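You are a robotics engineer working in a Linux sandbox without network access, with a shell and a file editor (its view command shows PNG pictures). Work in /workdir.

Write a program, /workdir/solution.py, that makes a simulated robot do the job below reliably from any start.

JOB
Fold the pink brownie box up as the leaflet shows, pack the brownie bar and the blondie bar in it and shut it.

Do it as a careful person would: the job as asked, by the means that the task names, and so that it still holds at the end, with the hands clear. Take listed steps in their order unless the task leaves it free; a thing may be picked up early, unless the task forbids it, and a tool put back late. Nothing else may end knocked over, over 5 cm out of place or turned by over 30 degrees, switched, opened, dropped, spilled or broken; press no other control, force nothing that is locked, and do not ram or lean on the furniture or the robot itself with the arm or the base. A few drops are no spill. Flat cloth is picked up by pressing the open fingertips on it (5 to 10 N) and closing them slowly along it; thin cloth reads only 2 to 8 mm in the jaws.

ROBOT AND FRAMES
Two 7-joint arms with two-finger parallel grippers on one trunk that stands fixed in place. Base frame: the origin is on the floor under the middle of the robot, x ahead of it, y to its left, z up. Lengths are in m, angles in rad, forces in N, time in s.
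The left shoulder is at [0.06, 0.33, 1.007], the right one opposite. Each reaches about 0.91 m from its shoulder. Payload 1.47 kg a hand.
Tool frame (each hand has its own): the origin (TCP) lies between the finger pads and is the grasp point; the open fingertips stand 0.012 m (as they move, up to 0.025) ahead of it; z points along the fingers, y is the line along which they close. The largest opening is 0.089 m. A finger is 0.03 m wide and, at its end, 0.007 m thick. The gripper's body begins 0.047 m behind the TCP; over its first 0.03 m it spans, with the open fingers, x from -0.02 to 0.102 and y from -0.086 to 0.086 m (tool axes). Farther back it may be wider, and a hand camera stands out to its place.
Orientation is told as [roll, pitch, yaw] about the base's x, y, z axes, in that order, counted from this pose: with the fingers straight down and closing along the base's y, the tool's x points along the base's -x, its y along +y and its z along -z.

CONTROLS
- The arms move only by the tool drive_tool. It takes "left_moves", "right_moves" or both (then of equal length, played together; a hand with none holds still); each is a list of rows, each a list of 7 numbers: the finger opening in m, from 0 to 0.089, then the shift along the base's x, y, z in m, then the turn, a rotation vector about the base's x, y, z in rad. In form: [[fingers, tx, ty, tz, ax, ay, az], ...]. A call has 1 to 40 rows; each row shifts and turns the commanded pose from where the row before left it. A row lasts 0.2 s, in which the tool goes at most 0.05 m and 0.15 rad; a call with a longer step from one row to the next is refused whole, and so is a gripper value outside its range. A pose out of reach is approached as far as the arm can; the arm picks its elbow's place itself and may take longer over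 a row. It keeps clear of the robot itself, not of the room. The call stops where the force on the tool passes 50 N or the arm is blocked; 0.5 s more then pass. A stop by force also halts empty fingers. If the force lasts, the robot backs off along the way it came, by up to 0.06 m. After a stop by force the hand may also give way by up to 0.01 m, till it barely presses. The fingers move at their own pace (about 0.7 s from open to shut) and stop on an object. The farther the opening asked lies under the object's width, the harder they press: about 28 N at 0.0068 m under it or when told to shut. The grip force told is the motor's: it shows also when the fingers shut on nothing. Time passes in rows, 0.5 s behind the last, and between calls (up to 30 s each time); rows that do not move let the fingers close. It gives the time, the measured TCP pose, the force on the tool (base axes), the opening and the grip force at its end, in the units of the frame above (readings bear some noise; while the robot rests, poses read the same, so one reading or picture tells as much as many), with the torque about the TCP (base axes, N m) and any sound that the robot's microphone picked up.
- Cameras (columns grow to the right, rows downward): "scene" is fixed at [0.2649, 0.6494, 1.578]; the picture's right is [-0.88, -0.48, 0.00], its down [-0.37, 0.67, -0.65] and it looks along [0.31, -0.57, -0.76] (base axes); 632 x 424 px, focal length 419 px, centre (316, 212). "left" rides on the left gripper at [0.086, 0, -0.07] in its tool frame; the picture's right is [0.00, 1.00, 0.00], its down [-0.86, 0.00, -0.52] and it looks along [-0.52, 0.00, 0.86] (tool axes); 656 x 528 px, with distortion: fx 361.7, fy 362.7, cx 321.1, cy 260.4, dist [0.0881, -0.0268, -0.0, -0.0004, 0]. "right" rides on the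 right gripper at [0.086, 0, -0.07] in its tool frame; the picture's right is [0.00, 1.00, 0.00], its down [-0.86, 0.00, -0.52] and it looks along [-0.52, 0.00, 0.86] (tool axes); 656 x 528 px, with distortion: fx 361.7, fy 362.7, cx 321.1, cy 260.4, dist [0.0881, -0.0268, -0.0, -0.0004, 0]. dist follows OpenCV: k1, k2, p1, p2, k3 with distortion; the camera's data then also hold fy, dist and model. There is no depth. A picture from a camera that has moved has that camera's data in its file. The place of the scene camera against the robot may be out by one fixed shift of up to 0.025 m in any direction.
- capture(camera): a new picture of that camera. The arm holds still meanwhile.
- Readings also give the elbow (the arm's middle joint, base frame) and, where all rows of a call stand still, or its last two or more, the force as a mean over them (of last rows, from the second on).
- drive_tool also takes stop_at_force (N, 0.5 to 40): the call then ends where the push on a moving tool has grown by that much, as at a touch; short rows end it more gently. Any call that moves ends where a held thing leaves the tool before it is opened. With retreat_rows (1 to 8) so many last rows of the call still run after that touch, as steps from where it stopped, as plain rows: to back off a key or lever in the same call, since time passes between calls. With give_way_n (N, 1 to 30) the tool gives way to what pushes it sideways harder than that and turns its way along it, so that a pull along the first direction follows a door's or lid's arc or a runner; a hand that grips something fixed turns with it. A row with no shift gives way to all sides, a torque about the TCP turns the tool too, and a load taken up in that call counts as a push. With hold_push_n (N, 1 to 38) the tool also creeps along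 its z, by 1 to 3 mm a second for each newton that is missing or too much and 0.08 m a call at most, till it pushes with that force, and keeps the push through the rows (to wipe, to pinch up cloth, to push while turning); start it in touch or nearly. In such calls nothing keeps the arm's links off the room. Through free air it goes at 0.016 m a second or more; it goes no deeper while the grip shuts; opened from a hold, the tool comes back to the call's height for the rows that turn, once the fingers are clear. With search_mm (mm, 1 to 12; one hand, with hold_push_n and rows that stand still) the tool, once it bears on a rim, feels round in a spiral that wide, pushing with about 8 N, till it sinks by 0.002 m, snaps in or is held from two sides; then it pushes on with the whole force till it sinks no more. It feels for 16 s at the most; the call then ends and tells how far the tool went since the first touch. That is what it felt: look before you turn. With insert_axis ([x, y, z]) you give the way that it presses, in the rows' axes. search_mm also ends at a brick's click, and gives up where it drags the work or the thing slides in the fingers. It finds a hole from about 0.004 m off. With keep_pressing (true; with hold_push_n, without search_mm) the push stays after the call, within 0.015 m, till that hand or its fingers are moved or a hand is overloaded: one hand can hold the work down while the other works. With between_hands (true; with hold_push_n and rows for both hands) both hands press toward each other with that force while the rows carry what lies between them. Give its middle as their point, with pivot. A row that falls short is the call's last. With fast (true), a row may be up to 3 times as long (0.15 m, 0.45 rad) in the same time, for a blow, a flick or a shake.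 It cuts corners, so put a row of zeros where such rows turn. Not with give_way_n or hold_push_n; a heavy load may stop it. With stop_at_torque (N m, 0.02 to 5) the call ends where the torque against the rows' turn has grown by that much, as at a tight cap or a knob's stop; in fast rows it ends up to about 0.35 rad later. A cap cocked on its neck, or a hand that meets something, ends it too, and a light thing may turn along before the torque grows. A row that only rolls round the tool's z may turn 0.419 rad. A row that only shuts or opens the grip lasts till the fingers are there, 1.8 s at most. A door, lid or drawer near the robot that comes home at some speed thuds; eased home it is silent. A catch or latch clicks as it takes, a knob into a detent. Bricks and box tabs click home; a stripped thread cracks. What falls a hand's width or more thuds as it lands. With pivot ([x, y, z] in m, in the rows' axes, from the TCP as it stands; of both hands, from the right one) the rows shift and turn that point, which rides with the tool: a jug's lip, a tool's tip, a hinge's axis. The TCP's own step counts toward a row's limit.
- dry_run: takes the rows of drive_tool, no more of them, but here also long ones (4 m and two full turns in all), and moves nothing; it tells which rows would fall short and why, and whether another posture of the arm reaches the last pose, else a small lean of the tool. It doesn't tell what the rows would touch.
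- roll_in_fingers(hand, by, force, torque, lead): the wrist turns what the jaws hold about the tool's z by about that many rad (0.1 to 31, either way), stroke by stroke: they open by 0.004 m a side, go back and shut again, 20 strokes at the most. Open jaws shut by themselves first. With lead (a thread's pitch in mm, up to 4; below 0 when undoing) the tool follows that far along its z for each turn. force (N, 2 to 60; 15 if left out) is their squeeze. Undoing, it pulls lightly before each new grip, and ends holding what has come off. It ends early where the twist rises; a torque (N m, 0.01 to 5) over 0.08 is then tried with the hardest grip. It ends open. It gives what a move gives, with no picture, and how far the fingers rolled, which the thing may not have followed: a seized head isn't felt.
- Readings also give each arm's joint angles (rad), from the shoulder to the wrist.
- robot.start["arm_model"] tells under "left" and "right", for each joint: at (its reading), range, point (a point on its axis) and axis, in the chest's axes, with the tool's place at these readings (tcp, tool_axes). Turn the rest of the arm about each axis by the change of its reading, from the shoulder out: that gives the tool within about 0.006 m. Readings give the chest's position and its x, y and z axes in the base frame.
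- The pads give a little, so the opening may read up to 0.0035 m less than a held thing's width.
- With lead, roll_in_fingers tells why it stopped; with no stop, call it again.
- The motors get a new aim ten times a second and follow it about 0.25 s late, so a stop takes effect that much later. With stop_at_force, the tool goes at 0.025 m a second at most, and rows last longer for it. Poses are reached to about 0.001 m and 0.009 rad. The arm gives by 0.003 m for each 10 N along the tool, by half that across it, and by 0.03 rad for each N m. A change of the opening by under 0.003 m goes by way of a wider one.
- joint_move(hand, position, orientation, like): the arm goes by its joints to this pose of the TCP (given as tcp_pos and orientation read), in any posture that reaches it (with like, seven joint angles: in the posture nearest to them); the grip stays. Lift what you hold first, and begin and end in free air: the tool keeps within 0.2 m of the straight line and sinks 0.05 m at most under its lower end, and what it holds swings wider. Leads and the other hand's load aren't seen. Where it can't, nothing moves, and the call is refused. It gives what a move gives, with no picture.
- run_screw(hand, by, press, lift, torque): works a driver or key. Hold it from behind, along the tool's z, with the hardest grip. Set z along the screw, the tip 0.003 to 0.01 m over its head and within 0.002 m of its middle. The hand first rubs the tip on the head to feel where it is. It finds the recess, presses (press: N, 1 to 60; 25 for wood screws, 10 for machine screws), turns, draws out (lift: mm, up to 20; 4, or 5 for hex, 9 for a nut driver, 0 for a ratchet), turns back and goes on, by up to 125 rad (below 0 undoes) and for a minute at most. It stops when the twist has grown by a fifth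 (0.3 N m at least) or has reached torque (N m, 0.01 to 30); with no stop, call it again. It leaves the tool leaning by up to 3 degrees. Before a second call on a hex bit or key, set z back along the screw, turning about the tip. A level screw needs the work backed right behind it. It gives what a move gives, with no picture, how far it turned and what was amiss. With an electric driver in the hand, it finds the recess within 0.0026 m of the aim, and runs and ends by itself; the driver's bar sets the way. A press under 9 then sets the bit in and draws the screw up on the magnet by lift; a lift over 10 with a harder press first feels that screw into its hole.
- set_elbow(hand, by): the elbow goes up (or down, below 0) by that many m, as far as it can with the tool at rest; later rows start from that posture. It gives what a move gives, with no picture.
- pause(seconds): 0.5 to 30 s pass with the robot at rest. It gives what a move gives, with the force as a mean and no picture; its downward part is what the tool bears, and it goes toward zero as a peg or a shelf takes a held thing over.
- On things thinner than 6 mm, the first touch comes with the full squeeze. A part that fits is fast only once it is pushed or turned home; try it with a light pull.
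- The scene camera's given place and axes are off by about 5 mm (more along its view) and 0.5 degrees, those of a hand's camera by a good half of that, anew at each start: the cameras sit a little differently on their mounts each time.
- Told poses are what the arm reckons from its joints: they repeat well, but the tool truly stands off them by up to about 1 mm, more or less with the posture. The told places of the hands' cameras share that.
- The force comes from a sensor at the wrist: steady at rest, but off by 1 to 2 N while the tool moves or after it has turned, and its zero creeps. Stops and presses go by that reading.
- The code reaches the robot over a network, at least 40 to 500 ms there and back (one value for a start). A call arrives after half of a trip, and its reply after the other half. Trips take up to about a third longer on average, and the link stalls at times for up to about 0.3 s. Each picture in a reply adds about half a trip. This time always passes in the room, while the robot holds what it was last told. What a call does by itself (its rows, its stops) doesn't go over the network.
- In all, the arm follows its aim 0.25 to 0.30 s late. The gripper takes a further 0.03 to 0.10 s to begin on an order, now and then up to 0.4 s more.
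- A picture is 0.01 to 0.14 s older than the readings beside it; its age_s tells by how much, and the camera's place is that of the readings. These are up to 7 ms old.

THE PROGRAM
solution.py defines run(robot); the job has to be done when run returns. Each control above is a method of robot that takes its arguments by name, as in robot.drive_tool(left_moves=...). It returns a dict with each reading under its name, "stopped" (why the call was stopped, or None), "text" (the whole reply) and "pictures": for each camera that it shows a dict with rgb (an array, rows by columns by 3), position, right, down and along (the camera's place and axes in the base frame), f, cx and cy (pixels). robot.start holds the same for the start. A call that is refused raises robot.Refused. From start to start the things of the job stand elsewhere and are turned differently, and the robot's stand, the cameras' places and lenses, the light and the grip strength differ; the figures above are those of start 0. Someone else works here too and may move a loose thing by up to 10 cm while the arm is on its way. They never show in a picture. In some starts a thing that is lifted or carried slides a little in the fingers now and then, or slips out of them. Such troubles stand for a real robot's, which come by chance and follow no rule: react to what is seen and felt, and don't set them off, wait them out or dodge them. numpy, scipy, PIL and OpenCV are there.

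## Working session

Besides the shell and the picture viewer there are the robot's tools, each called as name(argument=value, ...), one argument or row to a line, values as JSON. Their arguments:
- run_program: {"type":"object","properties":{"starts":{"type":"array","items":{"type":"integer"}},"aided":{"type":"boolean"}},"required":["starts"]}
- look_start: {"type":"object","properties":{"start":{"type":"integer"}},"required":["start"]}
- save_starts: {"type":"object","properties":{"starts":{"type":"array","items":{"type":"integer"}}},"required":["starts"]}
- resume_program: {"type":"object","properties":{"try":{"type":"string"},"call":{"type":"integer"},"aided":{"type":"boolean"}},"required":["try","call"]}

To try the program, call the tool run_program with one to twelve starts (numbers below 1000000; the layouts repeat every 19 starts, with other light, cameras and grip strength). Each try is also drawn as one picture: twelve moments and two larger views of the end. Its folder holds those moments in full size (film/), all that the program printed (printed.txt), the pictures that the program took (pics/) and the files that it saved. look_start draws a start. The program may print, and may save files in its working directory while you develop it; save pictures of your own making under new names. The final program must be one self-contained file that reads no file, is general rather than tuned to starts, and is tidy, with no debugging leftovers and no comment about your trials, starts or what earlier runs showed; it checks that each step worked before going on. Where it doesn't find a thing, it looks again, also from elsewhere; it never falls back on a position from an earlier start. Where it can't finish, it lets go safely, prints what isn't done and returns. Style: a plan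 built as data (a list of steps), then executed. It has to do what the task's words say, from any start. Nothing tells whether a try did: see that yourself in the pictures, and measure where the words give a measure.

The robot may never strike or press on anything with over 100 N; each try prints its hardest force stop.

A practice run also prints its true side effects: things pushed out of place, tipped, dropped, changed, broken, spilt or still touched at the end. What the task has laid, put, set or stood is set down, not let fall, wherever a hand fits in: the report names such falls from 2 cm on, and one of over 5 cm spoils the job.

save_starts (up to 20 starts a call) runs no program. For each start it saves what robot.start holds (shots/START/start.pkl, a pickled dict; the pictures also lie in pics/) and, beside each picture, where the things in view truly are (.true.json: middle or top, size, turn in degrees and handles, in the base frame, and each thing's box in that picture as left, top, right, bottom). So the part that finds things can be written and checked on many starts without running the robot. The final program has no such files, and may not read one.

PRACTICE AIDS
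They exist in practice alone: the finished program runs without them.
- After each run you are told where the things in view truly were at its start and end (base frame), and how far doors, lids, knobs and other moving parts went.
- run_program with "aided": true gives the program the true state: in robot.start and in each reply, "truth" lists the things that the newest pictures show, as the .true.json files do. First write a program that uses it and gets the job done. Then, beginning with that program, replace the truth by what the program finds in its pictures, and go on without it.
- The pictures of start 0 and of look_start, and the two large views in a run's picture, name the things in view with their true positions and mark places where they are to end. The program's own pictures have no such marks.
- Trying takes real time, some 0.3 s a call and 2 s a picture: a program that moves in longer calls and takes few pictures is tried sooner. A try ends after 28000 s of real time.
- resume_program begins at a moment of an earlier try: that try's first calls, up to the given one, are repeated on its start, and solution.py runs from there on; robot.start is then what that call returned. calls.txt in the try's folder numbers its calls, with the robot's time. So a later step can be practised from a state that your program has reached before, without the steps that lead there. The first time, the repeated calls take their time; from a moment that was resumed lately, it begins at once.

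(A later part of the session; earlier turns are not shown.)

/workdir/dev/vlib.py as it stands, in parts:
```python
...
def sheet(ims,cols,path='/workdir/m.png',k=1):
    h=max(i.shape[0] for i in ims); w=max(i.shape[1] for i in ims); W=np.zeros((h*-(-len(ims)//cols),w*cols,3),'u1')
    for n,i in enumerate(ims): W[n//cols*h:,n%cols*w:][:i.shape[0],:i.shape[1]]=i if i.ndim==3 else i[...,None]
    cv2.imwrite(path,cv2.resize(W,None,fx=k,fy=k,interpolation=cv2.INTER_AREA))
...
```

```bash
cd /workdir; cat dev/parts/p4_job.py
```

```text
# ---------------------------------------------------------------- the job

READY = {"left": (vec(410, 200, 0), (1.3, -0.3, -0.8, 2.0, 0.0, 1.3, -2.6)),
         "right": (vec(410, -200, 0), (0.1, -0.3, 0.3, 2.0, 0.0, 1.3, -2.6))}
PARKED = {"left": Pose(vec(0, 170, 225), ACROSS, 60), "right": Pose(vec(-20, -130, 170), turn(Z, -20), 60)}
TRAY_SPOT = resting_pose(0, 35, lean(Y, 15) * ACROSS)
SLANTED = lean(-Y, 25)
EASIEST_X = 490.0
UPRIGHT_REACH = 690.0
PAD_GIVE = 0.05
FINGER = 7.0


class Job:
    """The skills, and what is known of the things."""

    def __init__(self, robot):
        self.rig = Rig(robot)
        self.cameras = defaultdict(Camera)
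        self.box = make_box()
        self.bars = {name: make_bar(name) for name in ("brownie", "blondie")}
        self.ceiling = max(self.rig.pose(hand).tip[2] for hand in HANDS)
        self.table_edge = self.leaflet = self.slab = self.place = None
        self.rolled = self.locked = False
        self.lifted = set()

    # ---- moving

    def go(self, **ways):
        self.rig.go(self.box.frame, **ways)
        for hand in ways:
            if self.pose(hand).tip[2] > 62 and not self.pose(hand).push.any():
                self.rig.arms[hand].settle(self.rig.reply)

    def pose(self, hand):
        return self.rig.pose(hand, self.box.frame)

    def over(self, hand, goal, height):
        """Waypoints up to the height and across to above the goal."""
        here = self.pose(hand)
        return [here.moved(0 * Z), here.moved(Z * max(0, height - here.tip[2])), goal.moved(Z * max(0, height - goal.tip[2]))]

    def hop(self, hand, goal, height):
        return self.over(hand, goal, height) + [goal]

    def park(self, aside=0):
        self.rise(110)
        for hand, way in (("right", -1), ("left", 1)):
            spot = PARKED[hand].moved(vec(0, way, 0.5) * aside)
            x, y, _ = self.pose(hand).tip - spot.tip
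            self.go(**{hand: [spot.moved(vec(x, y, 0) if hand == "left" else min(x, 0) * X), spot]})
            self.rig.restore_posture(hand)

    def let_go(self):
        """Ends all pushing and opens fingers that grip something."""
        for hand in HANDS:
            pose, opening = self.pose(hand), self.rig.opening(hand)
            self.go(**{hand: [pose.moved(0 * Z, gap=min(88.9, opening + 16) if self.rig.grips(hand) else pose.gap)] * 2})

    def rise(self, height):
        self.go(**{hand: self.over(hand, self.pose(hand), height)[:2] for hand in HANDS})

    def hold(self, hand, spot, force, height=70):
        """Presses the card down at the spot."""
        here = self.pose(hand)
        if not here.push.any() or np.linalg.norm(here.tip - spot.tip) > 6:
            self.go(**{hand: self.over(hand, spot, height)})
            self.look()
            self.go(**{hand: pressing(spot, force)})

    # ---- looking

    def views(self, *names):
        links = np.vstack([arm.links() for arm in self.rig.arms.values()])
        return [View(self.cameras[name], self.rig.robot.capture(camera=name)["pictures"][name], links)
                for name in names or HANDS]

    def see(self, *guesses, scope=1):
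        return track(self.box, self.views(), *guesses, scope=scope)

    def look(self, *guesses):
        """Makes sure in the middle of a step that the box is where and how it is thought to be."""
        before = self.box.frame
        if not self.see(*guesses):
            raise Trouble("the box does not look as it should")
        if apart(before, self.box.frame) > 15:
            raise Trouble("the box has moved")

    def regain(self, *guesses):
        """Finds the box from above, with the hands out of the way."""
        for aside, scope in ((0, 1), (90, 3)):
            self.park(aside)
            if self.see(*guesses, scope=scope):
                return
        raise Trouble("the box is not to be seen")

    def seek(self, bar):
        """Finds a bar that is not where it was thought to be."""
        for shift in (vec(0, 0, 190), vec(-90, 90, 190), vec(60, -110, 190)):
            spot = Pose(np.clip(self.slab.origin + shift, (380, -300, 0), (640, 0, 2000)), turn(Z, -20), 88.9)
            self.go(right=self.over("right", spot.within(self.box.frame), 110))
            if find_bar(bar, self.views(), 320):
                return
        raise Trouble(f"the {bar.name} is not to be seen")

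    def survey(self):
        """Finds the blank, the table, the leaflet and the bars, and learns how the cameras sit."""
        rig, box = self.rig, self.box
        self.glance()
        self.cameras.clear()
        middle = box.frame.out(vec(0, 60, 200)) - 45 * X
        middle[0] = max(middle[0], 410)
        aside = Pose(vec(min(middle[0], 560), middle[1] - 310, middle[2]), turn(Z, -20), 88.9)
        around = []
        for yaw in (20, 110, 200, 290):
            rig.go(BASE, left=[Pose(middle, turn(Z, yaw), 88.9)], right=[aside])
            around += self.views("left")
            if yaw > 90:
                rig.restore_posture("left")
        others = self.views("right")
        find_blank(box, around)
        calibrate(box, around, {"x": 30, "y": 30, "z": 30, "yaw": 5})
        self.touch_table()
        calibrate(box, around, {"x": 10, "y": 10, "yaw": 2})
        calibrate(box, others, {})
        self.table_edge = find_table_edge(box, around[1:])
        self.leaflet = find_leaflet(box, around + others)
        self.slab = Frame(box.frame.origin + vec(0, -250, SLAB[2] + BAR_HEIGHT / 2), 0.0)
        for bar in self.bars.values():
            bar.state.update(zip("xyz", self.slab.origin))
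            if not find_bar(bar, around + others, 320):
                self.seek(bar)
        brownie, blondie = (bar.frame for bar in self.bars.values())
        self.slab = Frame((brownie.origin + blondie.origin) / 2, brownie.yaw)

    def glance(self):
        """Brings the arms into their working posture and finds the blank roughly."""
        self.rise(self.ceiling - self.box.state["z"])
        for width in (1.0, 1.7):
            for hand, (point, posture) in READY.items():
                self.rig.swing(hand, Pose(point * (1, width, 1) + self.ceiling * Z, UPRIGHT, 88.9), posture)
            self.cameras.clear()
            if find_blank(self.box, self.views("scene", *HANDS)):
                return
        raise Trouble("the blank is not to be seen")

    def touch_table(self):
        """Takes the table's height from a fingertip that presses on the blank."""
        spot = resting_pose(0, 40, ACROSS)
        self.go(left=[spot.moved(25 * Z)])
        unloaded = self.rig.force("left")[2]
        for depth in range(4, 20, 3):
            self.go(left=[spot.moved(-depth * Z, step=6)])
            force = self.rig.force("left")[2] - unloaded
            if force > 5:
                self.box.state["z"] = self.rig.tip("left")[2] - CARD + PAD_GIVE * force
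                self.go(left=[spot.moved(25 * Z)])
                return
        raise Trouble("the table is not where it was seen")

    # ---- placing the box

    def choose_place(self, yaw, spots, front, overhang):
        """A frame for the box at the first of the spots where its front is clear of the bars' slab, shifted to lie
        on the table and short of the leaflet. The near edge, this far out, lies well on or well off the table."""
        slab = np.vstack([bar.frame.out(ground(0 * Z, 70, 10)[2:-2].reshape(-1, 3)) for bar in self.bars.values()])
        for x, y in spots:
            x = max(self.table_edge + 85, min(x, self.leaflet - 195))
            if abs(x - overhang - self.table_edge) < 8:
                x = self.table_edge + overhang - 10
            place = Frame(vec(x, y, self.box.state["z"]), yaw)
            across, along, _ = place.into(slab).T
            if np.all(along < np.interp(np.abs(across), *front)):
                break
        return place

    def place_blank(self):
        spots = [(EASIEST_X, y) for y in range(150, 320, 5)]
        self.place = self.choose_place(-8, spots, ((85, 135, 150), (-205, -160, 300)), 118)
        self.bring()

    def place_tray(self):
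        """The farther to the left the tray has to stand, the nearer it is put, so that the right hand reaches the lid."""
        spots = [(EASIEST_X - np.clip(y - 130, 0, 40), y) for y in range(100, 320, 5)]
        self.place = self.choose_place(-2, spots, ((95, 150, 170), (-105, -60, 300)), 102)
        self.bring()

    def bring(self):
        """Slides the box to its place."""
        for tolerance in (14, 14, 18, 22, 26, 35):
            if apart(self.box.frame, self.place) < tolerance:
                return
            if self.locked:
                self.pull()
            else:
                self.drag()
            self.box.state.update(zip("xyz", self.place.origin), yaw=self.place.yaw)
            self.rise(110)
            if not self.see():
                self.regain()
        raise Trouble("the box does not slide into place")

    def drag(self):
        """Slides the blank under the pressing fingertips of both hands."""
        frame, flat = self.box.frame, self.box.state["near side"] < 10
        inboard = np.clip(self.table_edge + 35 - frame.out(155 * Y)[0], 0, 50)
        spots = {"right": resting_pose(0, -105 if flat else -5, turn(Z, -20 - max(0, frame.yaw)) * lean(-Y, 15 if flat else 8)),
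                 "left": resting_pose(inboard, 155, ACROSS)}
        self.go(**{hand: self.over(hand, spot, 30 if flat else 100) for hand, spot in spots.items()})
        self.look()
        self.go(**{hand: pressing(spot, 12) for hand, spot in spots.items()})
        self.rig.go(BASE, **{hand: carried(self.pose(hand), self.box.frame, self.place, 1.2) for hand in HANDS})

    def pull(self):
        """Slides the tray by its front wall."""
        grip = Pose(vec(0, -78, 30), UPRIGHT, 30)
        self.go(left=self.over("left", PARKED["left"], 225), right=self.over("right", grip, 70))
        self.rig.restore_posture("left")
        self.look()
        self.go(right=[grip, replace(grip, gap=6), replace(grip, gap=6)])
        way = carried(self.pose("right"), self.box.frame, self.place)
        self.rig.go(BASE, right=way + way[-1:] * 2 + [replace(way[-1], gap=30)] * 2)

    # ---- folding

    def stroke(self, hand, panel, stations):
        """Runs a stroke while the other hand braces the card against it; gives the force at its end."""
        hold, poses = self.pose(OTHER[hand]), panel.stroke(stations)
        brace = [replace(hold, push=hold.push[2] * Z - 0.6 * (pose.push @ panel.inward) * panel.inward) for pose in poses]
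        self.go(**{hand: poses, OTHER[hand]: brace})
        return self.rig.force(hand)

    def pry(self, part, panel):
        """Raises a short panel off the table by the friction of a pad pushed against its edge."""
        for squeeze in (14, 14, 18):
            if self.box.state[part] > 12:
                return
            self.go(left=[panel.pad(*touch_edge(0)[0])])
            loaded = self.stroke("left", panel, touch_edge(squeeze) + [(angle, -2, 0, 8, squeeze, 0.31 * squeeze) for angle in (14, 60)])
            free = self.stroke("left", panel, [(60, 0, 0, 8, 0, 0), (50, 10, 0, 8, 0, 0), (22, 12, 0, 8, 0, 0)])
            self.look({part: 24 if np.linalg.norm(loaded - free) > 2 else 0})
        if self.box.state[part] <= 12:
            raise Trouble("its edge does not come off the table")

    def crease(self, panel, angle, seconds, release):
        """Bends a half-raised panel to the angle, holds it there and eases it back; it keeps about half of the bend."""
        stations = [(22, 10, 9, 8, 0, 0), (22, 0, 9, 8, 0, 0), (40, -1, 9, 8, 3, 3), (70, 0, 9, 8, 0, 4)]
        self.stroke("left", panel, stations + [(angle, 0, 9, 5, 0, 4)] * (1 + seconds * 5))
        self.go(left=[panel.pad(now, 0, 9, 5, 0, 0) for now in np.linspace(angle - 15, release, 6)]
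                + [panel.pad(release, 0, 9, 5, 0, 0).moved(45 * Z)])

    def fold_side(self, side):
        panel = Panel(vec(76, 22, 0) * (side, 1, 1), -side * X, 46, ACROSS)
        self.go(left=self.over("left", panel.pad(*touch_edge(0)[0]), 70))
        self.hold("right", resting_pose(-35 * side, -22, lean(-Y, 30)), 28, 25)
        self.pry(SIDES[side] + " side", panel)
        self.crease(panel, 135, 6, 54)

    def fold_ear(self, side, end):
        """Sweeps an ear of a raised side round and holds it bent back, so that it stays square."""
        hand, wrist = ("left", ALONG) if end > 0 else ("right", UPRIGHT)

        def at(angle, off=0.0):
            along, normal = vec(-side * sin(angle), end * cos(angle), 0), vec(side * cos(angle), end * sin(angle), 0)
            stand_off = HALF + off + np.abs(normal) @ vec(15, 7, 0)
            return Pose(vec(80 * side, 78 * end, 16) + np.interp(angle, (0, 60), (45, 34)) * along + stand_off * normal,
                        lean(end * Y, 12) * wrist, 0.0)
        beside = at(0, 14 + 46 * cos(self.box.state[SIDES[side] + " side"])).moved(20 * Z)
        self.go(**{hand: self.over(hand, beside, 70)})
        if end > 0:
            self.hold("right", resting_pose(0, -35, SLANTED), 15, 25)
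        else:
            self.hold("left", TRAY_SPOT, 25)
        sweep = [at(angle) for angle in np.linspace(0, 163, 14)]
        self.go(**{hand: [beside, beside, at(0, 14)] + sweep + sweep[-1:] * 18})
        self.go(**{hand: [at(angle) for angle in (145, 120, 95, 70)] + [at(70).moved(55 * Z)]})

    def raise_front(self):
        panel = Panel(-81.5 * Y, Y, 99.5, UPRIGHT)
        self.go(right=self.over("right", panel.pad(*touch_edge(0)[0]), 90))
        self.hold("left", TRAY_SPOT, 25)
        if self.box.state["front wall"] < 20:
            self.go(right=[panel.pad(*touch_edge(0)[0])])
            self.stroke("right", panel, touch_edge(7) + [(6, -2, 0, 8, 7, 0.4), (17, -3, 0, 8, 7, 1), (2, -2, 0, 8, 7, 0), (2, 6, 0, 8, 0, 0)])
            self.stroke("right", panel, touch_edge(5) + [(15, -3, 2, 25, 5, 1), (40, -3, 9, 25, 0, 2)])
        else:
            self.stroke("right", panel, [(15, 12, 9, 25, 0, 0), (20, -3, 9, 25, 0, 0), (40, -3, 9, 25, 0, 2)])
        self.stroke("right", panel, [(45, -3, 9, 25, 0, 2), (55, -2, 9, 20, 0, 2), (75, -2, 9, 8, 0, 2)] + [(94, -2, 9, 8, 0, 2)] * 8)
        self.go(right=[panel.pad(now, 0, 9, 8, 0, 0) for now in np.linspace(80, 35, 4)] + [panel.pad(35, 0, 9, 8, 0, 0).moved(58 * Z)])

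    def lock_front(self):
        """Makes the front a double wall round the ears and presses its tabs home."""
        if not self.clicks():
            self.roll_inner_wall()
            self.seat_tabs()
        for x in (0, -42, 42):
            top = Pose(vec(x, -76, 51), UPRIGHT, 0)
            self.go(right=self.over("right", top, 60) + [replace(top, push=-force * Z, step=4) for force in (3, 8, 14, 22, 32, 32, 32)])
            if self.clicks() >= 2:
                break
        self.go(right=[top.moved(30 * Z)], left=self.over("left", self.pose("left"), 85))
        if not self.clicks():
            raise Trouble("the tabs did not click")
        self.locked = True
< truncated lines 307-372 >
... 32))
        self.crease(panel, 152, 5, 84)

    def raise_back(self):
        """Starts the back wall's crease by turning the lid at its near wing, then pushes the lid over."""
        lid = Panel(81.5 * Y, -Y, 201, ACROSS, 0.0, -15.0)

        def on_wing(angle, gap):
            point = lid.hinge + vec(-71.8 - 0.3 * gap, 0, HALF) + 115 * lid.radial(angle) + 14 * lid.tangent(angle)
            return Pose(point, lean(Y, 20 - angle) * ACROSS, gap)
        self.hold("right", resting_pose(0, 10, SLANTED), 10, 75)
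        firmly = [replace(self.pose("right"), push=-25 * Z)]
        if self.box.state["back wall"] < 20:
            self.go(left=self.hop("left", on_wing(0, 48), 70))
            self.go(left=[on_wing(0, gap) for gap in range(48, -1, -8)])
            self.go(left=[on_wing(angle, 0) for angle in (0, *range(0, 55, 6))] + [on_wing(54, 0)] * 15, right=firmly)
            self.go(left=[on_wing(angle, 0) for angle in (46, 38, 30)] + [on_wing(30, 48)])
        under = self.get_behind(lid)
        self.go(right=firmly)
        self.stroke("left", lid, under + [(55, 1, 25, 25, 0, 0), (80, 0, 25, 25, 0, 0)])
        self.stroke("left", lid, [(80, 0, 25, 25, 0, 0)] + [(104, 0, 25, 25, 0, 0)] * 20)
        self.go(left=[lid.pad(now, 3, 25, 25, 0, 0) for now in range(90, 15, -10)])

    def get_behind(self, lid):
        """Takes the left hand round to the outside of the lid; gives the stations that bring it in under the edge."""
        _, along, height = self.pose("left").tip
        stations = [(np.clip(self.box.state["back wall"] - 15, 11, 25), beyond, 22, 8, 0, 0) for beyond in (15, 1)]
        self.go(left=self.hop("left", lid.pad(*stations[0]), 0 if along > 260 and height < 50 else max(135, height)))
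        return stations

    # ---- packing and shutting

    def grip_on(self, bar):
        """The right hand's pose round a bar, in the bar's frame; for a far bar it leans toward the shoulder."""
        frame = bar.frame
        toward = (self.rig.arms["right"].points[1] * 1e3 - frame.origin) * (1, 1, 0)
        tilt = np.clip((np.linalg.norm(toward) - UPRIGHT_REACH) / 4.5, 0, 25)
        rot = lean(toward, tilt) * turn(Z, (frame.yaw + 195) % 180 - 195)
        return Pose(frame.origin - (4 - 0.3 * tilt) * Z, rot, 70).within(frame)

    def pack(self, name, gap):
        bar = self.bars[name]
        self.go(left=self.over("left", PARKED["left"].moved(80 * Y), 225))
        self.rig.restore_posture("left")
        if bar.name in self.lifted and self.packed(bar):
            return
        grip = self.pick_up(bar, gap)
        source = grip.out_of(bar.frame)
        try:
            self.put_in(bar, grip)
        except Trouble:
            self.put_back(bar, grip, source.within(self.box.frame))
            raise
        if not self.packed(bar):
            raise Trouble("the bar does not lie in the box")

    def pick_up(self, bar, gap):
        """Closes the fingers on the bar, to this opening; gives the grip in the bar's frame."""
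        grip = self.close_in(bar)
        self.descend(bar, grip.moved(grip.rot.apply(Z) * (tip_length(gap) - tip_length(grip.gap))))
        self.lifted.add(bar.name)
        self.rig.set_gap("right", gap)
        return self.rig.pose("right", bar.frame)

    def holds(self, bar, grip):
        """Whether the bar is felt in the fingers or else seen there."""
        if self.rig.grips("right"):
            return True
        hand, view = self.rig.pose("right"), self.views("right")[0]
        turned = hand.rot * grip.rot.inv()
        x, y, z = hand.tip - turned.apply(grip.tip)
        mask = view.silhouette(bar, bar.points(x=x, y=y, z=z, yaw=np.degrees(turned.as_rotvec()[2])))[0]
        return np.sum(mask * view.maps(bar.name)[1]) > 0.2 * mask.sum()

    def carry(self, way):
        self.go(right=[replace(pose, step=min(pose.step, 20)) for pose in way])

    def close_in(self, bar):
        """Brings the open fingers to just over the bar, following it if it has moved; gives the grip."""
        for _ in range(6):
            self.go(right=self.over("right", self.grip_on(bar).out_of(bar.frame).within(self.box.frame), 80))
            if self.relocate(bar) > 40:
                continue
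            play, walls = (self.play_beside(bar, thing) for thing in (self.other_than(bar), self.box))
            if play < 7 and not self.inside(bar):
                self.stagger()
                continue
            grip = replace(self.grip_on(bar), gap=BAR_WIDTH + np.clip(min(play, walls - 6), 7, 24))
            self.descend(bar, grip.moved(30 * Z))
            if self.relocate(bar) < 6:
                return replace(self.grip_on(bar), gap=grip.gap)
        raise Trouble("the fingers find no way round the bar")

    def relocate(self, bar):
        """Looks where the bar lies, and on what; gives how far that is from where it was thought to be."""
        before = bar.frame
        for _ in range(2):
            if not find_bar(bar, self.views(), 320):
                self.seek(bar)
                return np.inf
            on_slab = np.all(np.abs(self.slab.into(bar.frame.origin))[:2] < SLAB[:2] / 2)
            height = self.box.state["z"] + BAR_HEIGHT / 2 + (SLAB[2] if on_slab else CARD if self.inside(bar) else 0)
            if abs(height - bar.state["z"]) < 1:
                break
            bar.state["z"] = height
        return np.linalg.norm(bar.frame.origin - before.origin) + abs(bar.frame.yaw - before.yaw) / 2

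    def descend(self, bar, pose):
        """Lowers the right hand to a pose in the bar's frame."""
        free, height = self.rig.force("right")[2], self.rig.pose("right", bar.frame).tip[2]
        self.rig.go(bar.frame, right=[pose.moved((height - pose.tip[2]) * Z), replace(pose, step=12)])
        if self.rig.force("right")[2] > free + 4:
            raise Trouble("the fingers have landed on something")

    def play_beside(self, bar, thing):
        """The room that the thing leaves beside a finger on the bar's flank (mm)."""
        along, across, up = bar.frame.into(thing.points()).T
        return np.min(np.abs(across[(np.abs(along) < 18) & (up < 45)]), initial=99) - BAR_WIDTH / 2 - FINGER

    def stagger(self):
        """Slides two bars that lie too close for a finger past each other, lengthwise."""
        first, second = self.bars.values()
        ahead = second.frame.into(first.frame.origin)[0]
        forward = second.frame.rot.apply(np.copysign(1, ahead) * X)
        for bar, way in ((first, forward), (second, -forward)):
            way, by = np.sign(way @ bar.frame.rot.apply(X)) * X, (76 - abs(ahead)) / 2
            behind = self.grip_on(bar).moved(-73 * way, gap=16)
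            self.go(right=self.over("right", behind.out_of(bar.frame).within(self.box.frame), 80))
            self.descend(bar, behind)
            self.rig.go(bar.frame, right=[behind.moved((8 + by) * way, step=6), behind.moved(by * way)])
            bar.state.update(zip("xyz", bar.frame.out(by * way)))

    def put_in(self, bar, grip):
        """Carries the bar low over the table, then over the wall, and lays it in the free half of the box."""
        other = self.other_than(bar)
        side = -1 if self.inside(other) and self.box.frame.into(other.frame.origin)[0] > 0 else 1
        turned = np.degrees(grip.rot.as_euler("zyx")[0])
        bed = grip.out_of(Frame(vec(30 * side, 0, CARD + BAR_HEIGHT / 2), -90 + 180 * round(turned / 180)))
        start = self.pose("right").moved(28 * Z, step=10)
        short = max(0, 1 - 145 / np.abs(start.tip[:2]).max())
        brink = start.moved(short * (bed.tip - start.tip) * (1, 1, 0))
        over = [bed.moved((brink.tip - bed.tip) * (1, 1, 0) + 59 * Z)] * 2 + [bed.moved(59 * Z)] * 2 + [bed.moved(30 * Z, step=14)]
        for way in ([start, brink], over):
            free = self.rig.force("right")[2]
            self.carry(way)
            if self.rig.force("right")[2] > free + 4:
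                raise Trouble("something is in the bar's way")
            self.look()
            if not self.holds(bar, grip):
                raise Trouble("the bar is not in the fingers")
        self.set_down(bar, grip, bed)

    def put_back(self, bar, grip, source):
        """Returns the bar to where it was taken from, if it is still in the fingers."""
        if self.holds(bar, grip):
            self.carry(self.over("right", source, 70))
            self.set_down(bar, grip, source)

    def set_down(self, bar, grip, bed):
        """Lowers the bar until it is borne, and lets it go."""
        free = self.rig.force("right")[2]
        for height in (14, 0):
            self.go(right=[bed.moved(height * Z, step=4 + height)])
            if self.rig.force("right")[2] > free + 4 or not self.holds(bar, grip):
                break
        self.rig.set_gap("right", BAR_WIDTH + 7)

    def other_than(self, bar):
        return next(each for each in self.bars.values() if each is not bar)

    def inside(self, bar):
        return np.abs(self.box.frame.into(bar.frame.origin)).max() < 60

    def packed(self, bar):
        """Looks into the box. The bar has to lie in it and, if it is the first, to leave one half free."""
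        self.go(right=self.over("right", Pose(vec(0, -40, 130), turn(Z, -20), 88.9), 80))
        self.rig.restore_posture("right")
        before = dict(bar.state)
        bar.state.update(zip("xyz", self.box.frame.out((CARD + BAR_HEIGHT / 2) * Z)))
        if not find_bar(bar, self.views("right"), 60) or not self.inside(bar):
            bar.state = before
            return False
        across = self.box.frame.into(bar.points())[:, 0]
        return self.inside(self.other_than(bar)) or across.min() > -4 or across.max() < 4 or np.abs(across).max() > 66

    def lower_lid(self):
        """Brings the lid over with both wings squeezed in, until they have entered the tray."""
        back = Panel(vec(64, 81.5, 0), -Y, 201, ACROSS, 76.0, -15.0)
        lid = replace(back, hinge=vec(64, 81.5, 48), length=153)
        under = self.get_behind(back)
        self.hold("right", Pose(vec(0, -73, 52.5), SLANTED, 0), 20, 80)
        self.stroke("left", back, under + [(40, 1, 26, 25, 0, 0), (90, 0, 33, 25, 0, 0)])
        self.stroke("left", lid, [(90, 0, 33, 25, 0, 0), (122, 0, 33, 28, 0, 0)])
        self.go(left=[cupping_pose(122, 100)],
                right=self.over("right", Pose(vec(-125, -75, 80), lean(-Y, 10), 0), 80) + [poking_pose(122, 120).moved(0 * Z), poking_pose(122, 100)])
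        self.look({"back wall": 90, "lid": 31})
        squeeze = [(122, 90, 1), (122, 80, 4), (122, 73, 7), (122, 67.5, 11), (122, 67.5, 11)]
        lower = [(angle, 67.5, 11) for angle in range(126, 159, 4)]
        for stations in (squeeze, lower, [(158, 90)]):
            self.go(left=[cupping_pose(*station) for station in stations], right=[poking_pose(*station) for station in stations])

    def shut_lid(self):
        """Tucks the flap behind the front wall and presses the lid home."""
        self.go(left=[cupping_pose(163, 90, 0, 5)], right=[Pose(vec(-110, -105, 70), turn(Z, -10), 0), Pose(vec(0, -105, 57), SLANTED, 0)])
        self.go(right=[Pose(vec(0, -76, 56), SLANTED, 0, step=8)])
        self.go(left=[cupping_pose(170, 90, 0, 5)], right=[Pose(vec(0, -79, 56), SLANTED, 0, step=1)])
        self.go(right=[Pose(vec(0, -130, 80), turn(Z, -15) * SLANTED, 0)])
        for angle in (175, 180, 182):
            self.go(left=[cupping_pose(angle, 90, 0, 5)])
        self.park()


# ---------------------------------------------------------------- the plan

@dataclass
class Step:
    """A skill with its arguments. For each part that it folds: the angle to be expected, and the least that will do."""
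    title: str
    skill: object
    arguments: tuple = ()
    folds: dict = field(default_factory=dict)


PLAN = [
    Step("find the blank and the bars", Job.survey),
    Step("slide the blank to where both hands reach it", Job.place_blank),
    Step("fold the near side up", Job.fold_side, (-1,), {"near side": (78, 64)}),
    Step("fold the far side up", Job.fold_side, (1,), {"far side": (78, 64)}),
    Step("turn the far back ear in", Job.fold_ear, (1, 1), {"far back ear": (90, 70)}),
    Step("turn the near back ear in", Job.fold_ear, (-1, 1), {"near back ear": (90, 70)}),
    Step("turn the far front ear in", Job.fold_ear, (1, -1), {"far front ear": (90, 65)}),
    Step("turn the near front ear in", Job.fold_ear, (-1, -1), {"near front ear": (90, 65)}),
    Step("fold the front wall up", Job.raise_front, (), {"front wall": (44, 30)}),
    Step("roll the inner wall over and lock it", Job.lock_front, (), {"front wall": (90, 82)}),
    Step("slide the tray to where both hands reach the lid", Job.place_tray),
    Step("fold the near wing up", Job.fold_wing, (-1,), {"near wing": (45, 32)}),
    Step("fold the far wing up", Job.fold_wing, (1,), {"far wing": (45, 32)}),
    Step("fold the flap up", Job.fold_flap, (), {"flap": (92, 76)}),
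    Step("fold the back wall up", Job.raise_back, (), {"back wall": (41, 28), "lid": (6, -20)}),
    Step("pack the brownie bar", Job.pack, ("brownie", 35)),
    Step("pack the blondie bar", Job.pack, ("blondie", 38)),
    Step("lower the lid with its wings inside", Job.lower_lid, (),
         {"back wall": (90, 75), "lid": (67, 50), "near wing": (88, 70), "far wing": (88, 70)}),
    Step("tuck the flap in and shut the lid", Job.shut_lid, (),
         {"back wall": (90, 80), "lid": (90, 84), "near wing": (90, 70), "far wing": (90, 70)}),
]
ATTEMPTS = 4


def carry_out(job, step):
    """Does the step and checks it; after a trouble it finds the box anew and tries again. Tells whether it worked."""
    state = job.box.state
    stages = [{part: state[part] + share * (angle - state[part]) for part, (angle, _) in step.folds.items()}
              for share in (1, 0, 0.3, 0.7)][:4 if step.folds else 1]

    def unfolded():
        return [part for part, (_, least) in step.folds.items() if job.box.state[part] < least]
    for attempt in range(ATTEMPTS):
        try:
            if job.place and (attempt or apart(job.box.frame, job.place) > 45):
                job.let_go()
                job.regain(*stages[1:] + stages[:1])
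                job.bring()
            step.skill(job, *step.arguments)
            if step.folds and (not job.see(*stages[:2]) or unfolded()):
                job.regain(*stages)
            if not unfolded():
                return True
            print(f"{step.title}: the {unfolded()[0]} has not stayed folded")
        except (Trouble, job.rig.robot.Refused) as trouble:
            print(f"{step.title}: {trouble}")
    return False


def run(robot):
    job = Job(robot)
    for number, step in enumerate(PLAN):
        if not carry_out(job, step):
            with suppress(Trouble, robot.Refused):
                job.let_go()
                job.rise(110)
            print("Not done:", "; ".join(step.title for step in PLAN[number:]))
            return
    print("The box is folded, packed and shut.")
```

```bash
cd /workdir; ls runs/082_start99/pics | tail -90 | tr '\n' ' '; sed -n 195,245p runs/082_start97/calls.txt | tr '\n' ';'; cat dev/vlib.py
```

```text
185_left.json 185_left.png 186_right.json 186_right.png 191_left.json 191_left.png 192_right.json 192_right.png 196_left.json 196_left.png 197_right.json 197_right.png 201_left.json 201_left.png 202_right.json 202_right.png 208_left.json 208_left.png 209_right.json 209_right.png 215_left.json 215_left.png 216_right.json 216_right.png 218_left.json 218_left.png 219_right.json 219_right.png 231_left.json 231_left.png 232_right.json 232_right.png 237_left.json 237_left.png 238_right.json 238_right.png 240_left.json 240_left.png 241_right.json 241_right.png 245_left.json 245_left.png 246_right.json 246_right.png 248_left.json 248_left.png 249_right.json 249_right.png 256_right.json 256_right.png 263_left.json 263_left.png 264_right.json 264_right.png 267_right.json 267_right.png 271_left.json 271_left.png 272_right.json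 272_right.png 274_left.json 274_left.png 275_right.json 275_right.png 279_left.json 279_left.png 280_right.json 280_right.png 282_left.json 282_left.png 283_right.json 283_right.png 288_right.json 288_right.png 292_left.json 292_left.png 293_right.json 293_right.png 298_left.json 298_left.png 299_right.json 299_right.png 304_left.json 304_left.png 305_right.json 305_right.png 318_left.json 318_left.png 319_right.json 319_right.png 195 408.1 s drive_tool;196 412.3 s drive_tool;197 417.9 s drive_tool;198 421.3 s drive_tool;199 421.5 s capture;200 421.9 s capture;201 426.2 s drive_tool;202 427.4 s joint_move;203 431.6 s drive_tool;204 431.8 s capture;205 432.2 s capture;206 434.2 s drive_tool;207 434.4 s capture;208 434.9 s capture;209 436.6 s drive_tool;210 439.2 s drive_tool;211 442.5 s drive_tool;212 442.8 s capture;213 443.2 s capture;214 447.6 s drive_tool;215 447.9 s capture;216 448.3 s capture;217 449.7 s drive_tool;218 451.3 s drive_tool;219 453.7 s drive_tool;220 457.0 s drive_tool;221 457.3 s capture;222 458.8 s drive_tool;223 462.5 s drive_tool;224 462.8 s capture;225 463.2 s capture;226 465.2 s drive_tool;227 465.4 s capture;228 465.8 s capture;229 467.6 s drive_tool;230 470.1 s drive_tool;231 473.5 s drive_tool;232 473.8 s capture;233 474.1 s capture;234 479.3 s drive_tool;235 479.5 s capture;236 479.9 s capture;237 481.5 s drive_tool;238 483.1 s drive_tool;239 485.5 s drive_tool;240 489.0 s drive_tool;241 490.2 s joint_move;242 490.5 s capture;243 493.4 s drive_tool;244 496.3 s drive_tool;245 496.6 s capture;import pickle,json,time,sys,glob
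exec(open('/workdir/dev/parts/p1_motion.py').read()+open('/workdir/dev/parts/p2_vision.py').read()+open('/workdir/dev/parts/p3_fold.py').read())
array=np.array; inf=np.inf
np.set_printoptions(precision=1,suppress=True,linewidth=200)
def overlay(v,rgb,things,k=1):
    im=cv2.resize(np.ascontiguousarray(rgb[:,:,::-1]),None,fx=k,fy=k,interpolation=cv2.INTER_CUBIC)
    for t in things:
        P=t.points(); px=(v.project(P)[0]+.5)*k-.5
        for f in v.silhouette(t,P)[1]:
            if len(f)>2: cv2.polylines(im,[(np.clip(px[f],-9999,9999)*8).astype('i4')],True,(255,80,0),1,cv2.LINE_AA,3)
        _,a,b=v.edges(t,3)[0].debug
        for p in a: cv2.circle(im,tuple(((p+.5)*k).astype(int).tolist()),1,(0,255,0),-1)
        for p in b: cv2.circle(im,tuple(((p+.5)*k).astype(int).tolist()),2,(0,0,255),-1)
    return im
def sheet(ims,cols,path='/workdir/m.png',k=1):
    h=max(i.shape[0] for i in ims); w=max(i.shape[1] for i in ims); W=np.zeros((h*-(-len(ims)//cols),w*cols,3),'u1')
    for n,i in enumerate(ims): W[n//cols*h:,n%cols*w:][:i.shape[0],:i.shape[1]]=i if i.ndim==3 else i[...,None]
    cv2.imwrite(path,cv2.resize(W,None,fx=k,fy=k,interpolation=cv2.INTER_AREA))
def looks(run):
    d=glob.glob(f'/workdir/runs/{run}')[0]; st=pickle.load(open('/workdir/shots/%d/start.pkl'%(int(d.split('start')[-1])%19),'rb'))
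    files=[f for f in sorted(glob.glob(d+'/pics/*.png'),key=lambda f:int(f.split('/')[-1].split('_')[0])) if '/000_' not in f]; out=[]
    L=list(map(eval,open(d+'/looks.txt'))); files=files[len(files)-sum(len(l['pics']) for l in L):]
    for l in L:
        A=[Arm(h,st) for h in HANDS]
        for a in A: a.joints=vec(*l['q'][a.name])
        l['links']=np.vstack([a.links() for a in A]); l['files']={c:files.pop(0) for c in l['pics']}; out.append(l)
        assert all(c in f for c,f in l['files'].items())
    return out
def pic(f):
    p=json.load(open(f[:-4]+'.json')); p['rgb']=cv2.imread(f)[:,:,::-1].copy(); return p
def cams(l): return {n:Camera(vec(*m),None if w is None else np.float32(w)) for n,(m,w) in l['job']['cams'].items()}
```

```bash
cd /workdir; cat dev/parts/p1_motion.py
```

```text
"""Folds the pink brownie box, packs the brownie bar and the blondie bar in it and shuts it.

PLAN, at the end, lists the steps in the leaflet's order. A hinged model of the blank is fitted to the hand cameras'
pictures; it tells where the box is and, after each step, whether the fold has held. Units: mm, degrees, newtons.
"""
import re
from collections import defaultdict
from contextlib import suppress
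from dataclasses import dataclass, field, replace

import cv2
import numpy as np
from scipy.spatial.transform import Rotation

HANDS = ("left", "right")
X, Y, Z = np.eye(3)


class Trouble(Exception):
    """A step that did not work."""


def vec(*values):
    return np.array(values, float)


def turn(axis, degrees):
    return Rotation.from_rotvec(np.radians(degrees) * axis)


def cos(degrees):
    return np.cos(np.radians(degrees))


def sin(degrees):
    return np.sin(np.radians(degrees))


def lean(toward, degrees):
    """Tips an upright hand's body toward a level direction."""
    return turn(np.cross(Z, toward) / np.linalg.norm(toward), degrees)


@dataclass
class Frame:
    """A level frame: its origin in the base frame (mm) and its yaw (degrees)."""
    origin: np.ndarray
    yaw: float

    @property
    def rot(self):
        return turn(Z, self.yaw)

    def out(self, points):
        return self.origin + self.rot.apply(points)

    def into(self, points):
        return self.rot.inv().apply(points - self.origin)


BASE = Frame(np.zeros(3), 0.0)


# ---------------------------------------------------------------- motion

@dataclass
class Pose:
    """A waypoint: the point midway between the fingertips (mm), the turn from fingers-down,
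    the opening (mm), the force to exert there (N) and the longest step per row (mm)."""
    tip: np.ndarray
    rot: Rotation
    gap: float
    push: np.ndarray = field(default_factory=lambda: np.zeros(3))
    step: float = 35.0

    def moved(self, shift, **changes):
        return replace(self, tip=self.tip + shift, **{"push": np.zeros(3), "step": 35.0, **changes})

    def out_of(self, frame):
        return replace(self, tip=frame.out(self.tip), rot=frame.rot * self.rot, push=frame.rot.apply(self.push))

    def within(self, frame):
        back = frame.rot.inv()
        return replace(self, tip=frame.into(self.tip), rot=back * self.rot, push=back.apply(self.push))


def tip_length(gap):
    """How far the fingertips stand ahead of the TCP: the fingers swing on 55 mm links."""
    return np.sqrt(55.0 ** 2 - (gap / 2 - 8.95) ** 2) - 30.0


class Arm:
    """One arm: its kinematics, its springiness and the pose that it was last told."""
    JOINT_STIFFNESS = vec(1600, 1150, 800, 900, 1500, 650, 1500)
    GIVE_ALONG, GIVE_ACROSS = 0.26, 0.19

    def __init__(self, name, start):
        model = start["arm_model"][name]
        chest, axes = vec(*start["chest position"]), np.array(start["chest axes"])
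        self.name = name
        self.zero = np.array(model["at"])
        self.points = chest + np.array(model["point"]) @ axes
        self.axes = np.array(model["axis"]) @ axes
        self.axes /= np.linalg.norm(self.axes, axis=1)[:, None]
        self.tool_point = chest + np.array(model["tcp"]) @ axes
        self.tool_axes = (np.array(model["tool_axes"]) @ axes).T
        self.joints, self.unloaded = self.zero, vec(*start[name + "_wrist_force"])
        self.adopt(start, float(np.clip(start[name + "_gripper_width"] * 1e3, 0, 88.9)))

    def measured(self, reply):
        return vec(*reply[self.name + "_tcp_pos"]) * 1e3, Rotation.from_euler("xyz", reply[self.name + "_orientation"])

    def adopt(self, reply, gap):
        """Takes the measured pose, less the arm's give under its load, as the commanded one."""
        tcp, self.rot = self.measured(reply)
        self.tcp = tcp - self.compliance() @ (reply[self.name + "_wrist_force"] - self.unloaded)
        self.pose = Pose(tcp - self.rot.apply(Z) * tip_length(gap), self.rot, gap)
        self.readings = 0

    def settle(self, reply):
        """A stop leaves the commanded pose in doubt; the mean of the readings in free air tells it."""
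        tcp, rot = self.measured(reply)
        self.unloaded = vec(*reply[self.name + "_wrist_force"])
        self.readings += 1
        self.tcp = self.tcp + (tcp - self.tcp) / self.readings
        self.rot = Rotation.from_rotvec((rot * self.rot.inv()).as_rotvec() / self.readings) * self.rot

    def forward(self, joints):
        """The TCP (m), the tool's axes, the joints' points and the Jacobian."""
        rot, shift, points, axes = np.eye(3), np.zeros(3), [], []
        turns = Rotation.from_rotvec(self.axes * (joints - self.zero)[:, None]).as_matrix()
        for point, axis, own in zip(self.points, self.axes, turns):
            points.append(rot @ point + shift)
            axes.append(rot @ axis)
            shift, rot = shift + rot @ (point - own @ point), rot @ own
        tcp, points, axes = rot @ self.tool_point + shift, np.array(points), np.array(axes)
        return tcp, rot @ self.tool_axes, points, np.vstack([np.cross(axes, tcp - points).T, axes.T])

    def links(self):
        """Points along the arm from the shoulder to the gripper's body (mm)."""
        tcp, axes, points, _ = self.forward(self.joints)
        chain = np.vstack([points, tcp - 0.1 * axes[:, 2]]) * 1e3
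        return np.linspace(chain[:-1], chain[1:], 9).reshape(-1, 3)

    def compliance(self):
        """How far the tool gives under a force, in mm per N."""
        _, axes, _, jacobian = self.forward(self.joints)
        along = np.outer(axes[:, 2], axes[:, 2])
        return (1e3 * jacobian[:3] / self.JOINT_STIFFNESS @ jacobian[:3].T
                + self.GIVE_ALONG * along + self.GIVE_ACROSS * (np.eye(3) - along))

    def sample(self, waypoints):
        """Cuts the way through the waypoints into one pose per row."""
        poses, last = [], self.pose
        for goal in waypoints:
            swing = (goal.rot * last.rot.inv()).as_rotvec()
            count = max(1, int(np.ceil(max(np.linalg.norm(goal.tip - last.tip) / goal.step,
                                           np.linalg.norm(goal.push - last.push) / 10,
                                           np.linalg.norm(swing) / 0.125, abs(goal.gap - last.gap) / 24))))
            for part in np.arange(1, count + 1) / count:
                poses.append(Pose(last.tip + part * (goal.tip - last.tip),
                                  Rotation.from_rotvec(part * swing) * last.rot,
                                  last.gap + part * (goal.gap - last.gap),
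                                  last.push + part * (goal.push - last.push), goal.step + 1))
            last = goal
        return poses

    def rows(self, poses):
        """The rows for these poses; a push is made by aiming past the touch by the arm's give."""
        give, rows = self.compliance(), []
        for pose in poses:
            tcp = pose.tip + pose.rot.apply(Z) * tip_length(pose.gap) + give @ pose.push
            row = [pose.gap / 1e3, *(tcp - self.tcp) / 1e3, *(pose.rot * self.rot.inv()).as_rotvec()]
            rows.append([float(value) for value in row])
            self.tcp, self.rot, self.pose = tcp, pose.rot, pose
        return rows


class Rig:
    """Both arms, driven through waypoints."""
    THIRD_JOINT = {"left": -0.3, "right": 0.45}

    def __init__(self, robot):
        self.robot = robot
        self.reply = robot.start
        self.arms = {hand: Arm(hand, robot.start) for hand in HANDS}
        self.heard = ""
        self.note(robot.start)

    def note(self, reply):
        self.reply = reply
        self.heard += reply["text"]
        for hand, arm in self.arms.items():
            arm.joints = vec(*reply[hand + "_joint angles"])

    def pose(self, hand, frame=BASE):
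        return self.arms[hand].pose.within(frame)

    def force(self, hand):
        return vec(*self.reply[hand + "_wrist_force"])

    def opening(self, hand):
        return self.reply[hand + "_gripper_width"] * 1e3

    def grips(self, hand):
        """Whether the fingers press on something between them."""
        return self.reply[hand + "_gripper_force"] > 1.2 and self.opening(hand) > max(1.5, self.arms[hand].pose.gap)

    def tip(self, hand):
        """The measured point midway between the fingertips."""
        tcp, rot = self.arms[hand].measured(self.reply)
        return tcp - rot.apply(Z) * tip_length(self.opening(hand))

    def go(self, frame, **ways):
        """Moves each named hand through its waypoints, given in the frame; the other keeps its pose and push.
        Card that slips off a finger also ends a call, as a thing that has left the tool; the move then goes on."""
        ways = {hand: [pose.out_of(frame) for pose in ways.get(hand, ())] for hand in HANDS}
        while any(ways.values()):
            tracks = {hand: arm.sample(ways[hand]) or [arm.pose] for hand, arm in self.arms.items()}
            total = max(map(len, tracks.values()))
            for track in tracks.values():
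                track += [track[-1]] * (total - len(track))
            done = min(40, total)
            self.note(self.robot.drive_tool(**{hand + "_moves": self.arms[hand].rows(track[:done])
                                               for hand, track in tracks.items()}))
            stop = self.reply["stopped"] or " ".join(re.findall(r"\w+ hand out of reach", self.reply["text"]))
            if stop:
                row = re.search(r"row (\d+)", stop)
                done = min(int(row.group(1)) if row else done, total - 1)
                for hand, arm in self.arms.items():
                    arm.adopt(self.reply, tracks[hand][done].gap)
                if "left the tool" not in stop:
                    raise Trouble(stop)
            ways = {hand: track[done:] for hand, track in tracks.items()}

    def set_gap(self, hand, gap):
        """Moves the fingers alone and by a single order, which is gentlest on a soft thing."""
        arm = self.arms[hand]
        self.note(self.robot.drive_tool(**{hand + "_moves": [[float(gap) / 1e3, 0, 0, 0, 0, 0, 0]] * 7}))
        arm.pose = Pose(arm.tcp - arm.rot.apply(Z) * tip_length(gap), arm.rot, gap)

    def swing(self, hand, pose, like):
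        """Goes by the joints to a pose in free air, in the posture nearest to the given one."""
        arm = self.arms[hand]
        tcp = pose.tip + pose.rot.apply(Z) * tip_length(arm.pose.gap)
        self.note(self.robot.joint_move(hand=hand, position=(tcp / 1e3).tolist(),
                                        orientation=pose.rot.as_euler("xyz").tolist(), like=list(like)))
        arm.adopt(self.reply, arm.pose.gap)
        if self.reply["stopped"]:
            raise Trouble(self.reply["stopped"])
        arm.tcp, arm.rot, arm.pose, arm.readings = tcp, pose.rot, replace(pose, gap=arm.pose.gap), 10

    def restore_posture(self, hand):
        """Undoes the drift of the elbow, by which the first and third joints turn against each other."""
        arm = self.arms[hand]
        drift = arm.joints[2] - self.THIRD_JOINT[hand]
        if abs(drift) > 0.2:
            self.swing(hand, arm.pose, (arm.joints + drift * vec(1, 0, -1, 0, 0, 0, 0)).tolist())
```

```bash
cd /workdir/dev; cat > /tmp/a.py <<'E'
from vlib import *
d='/workdir/runs/082_start99/pics/'
fs=['238_right','241_right','246_right','249_right','256_right','264_right','267_right','272_right','288_right']
ims=[]
for f in fs:
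    im=cv2.imread(d+f+'.png'); cv2.putText(im,f,(10,30),0,1,(0,255,0),2); ims.append(im)
sheet(ims,3,k=0.8)
E
python3 - < /tmp/a.py
```

```text
(no output)
```

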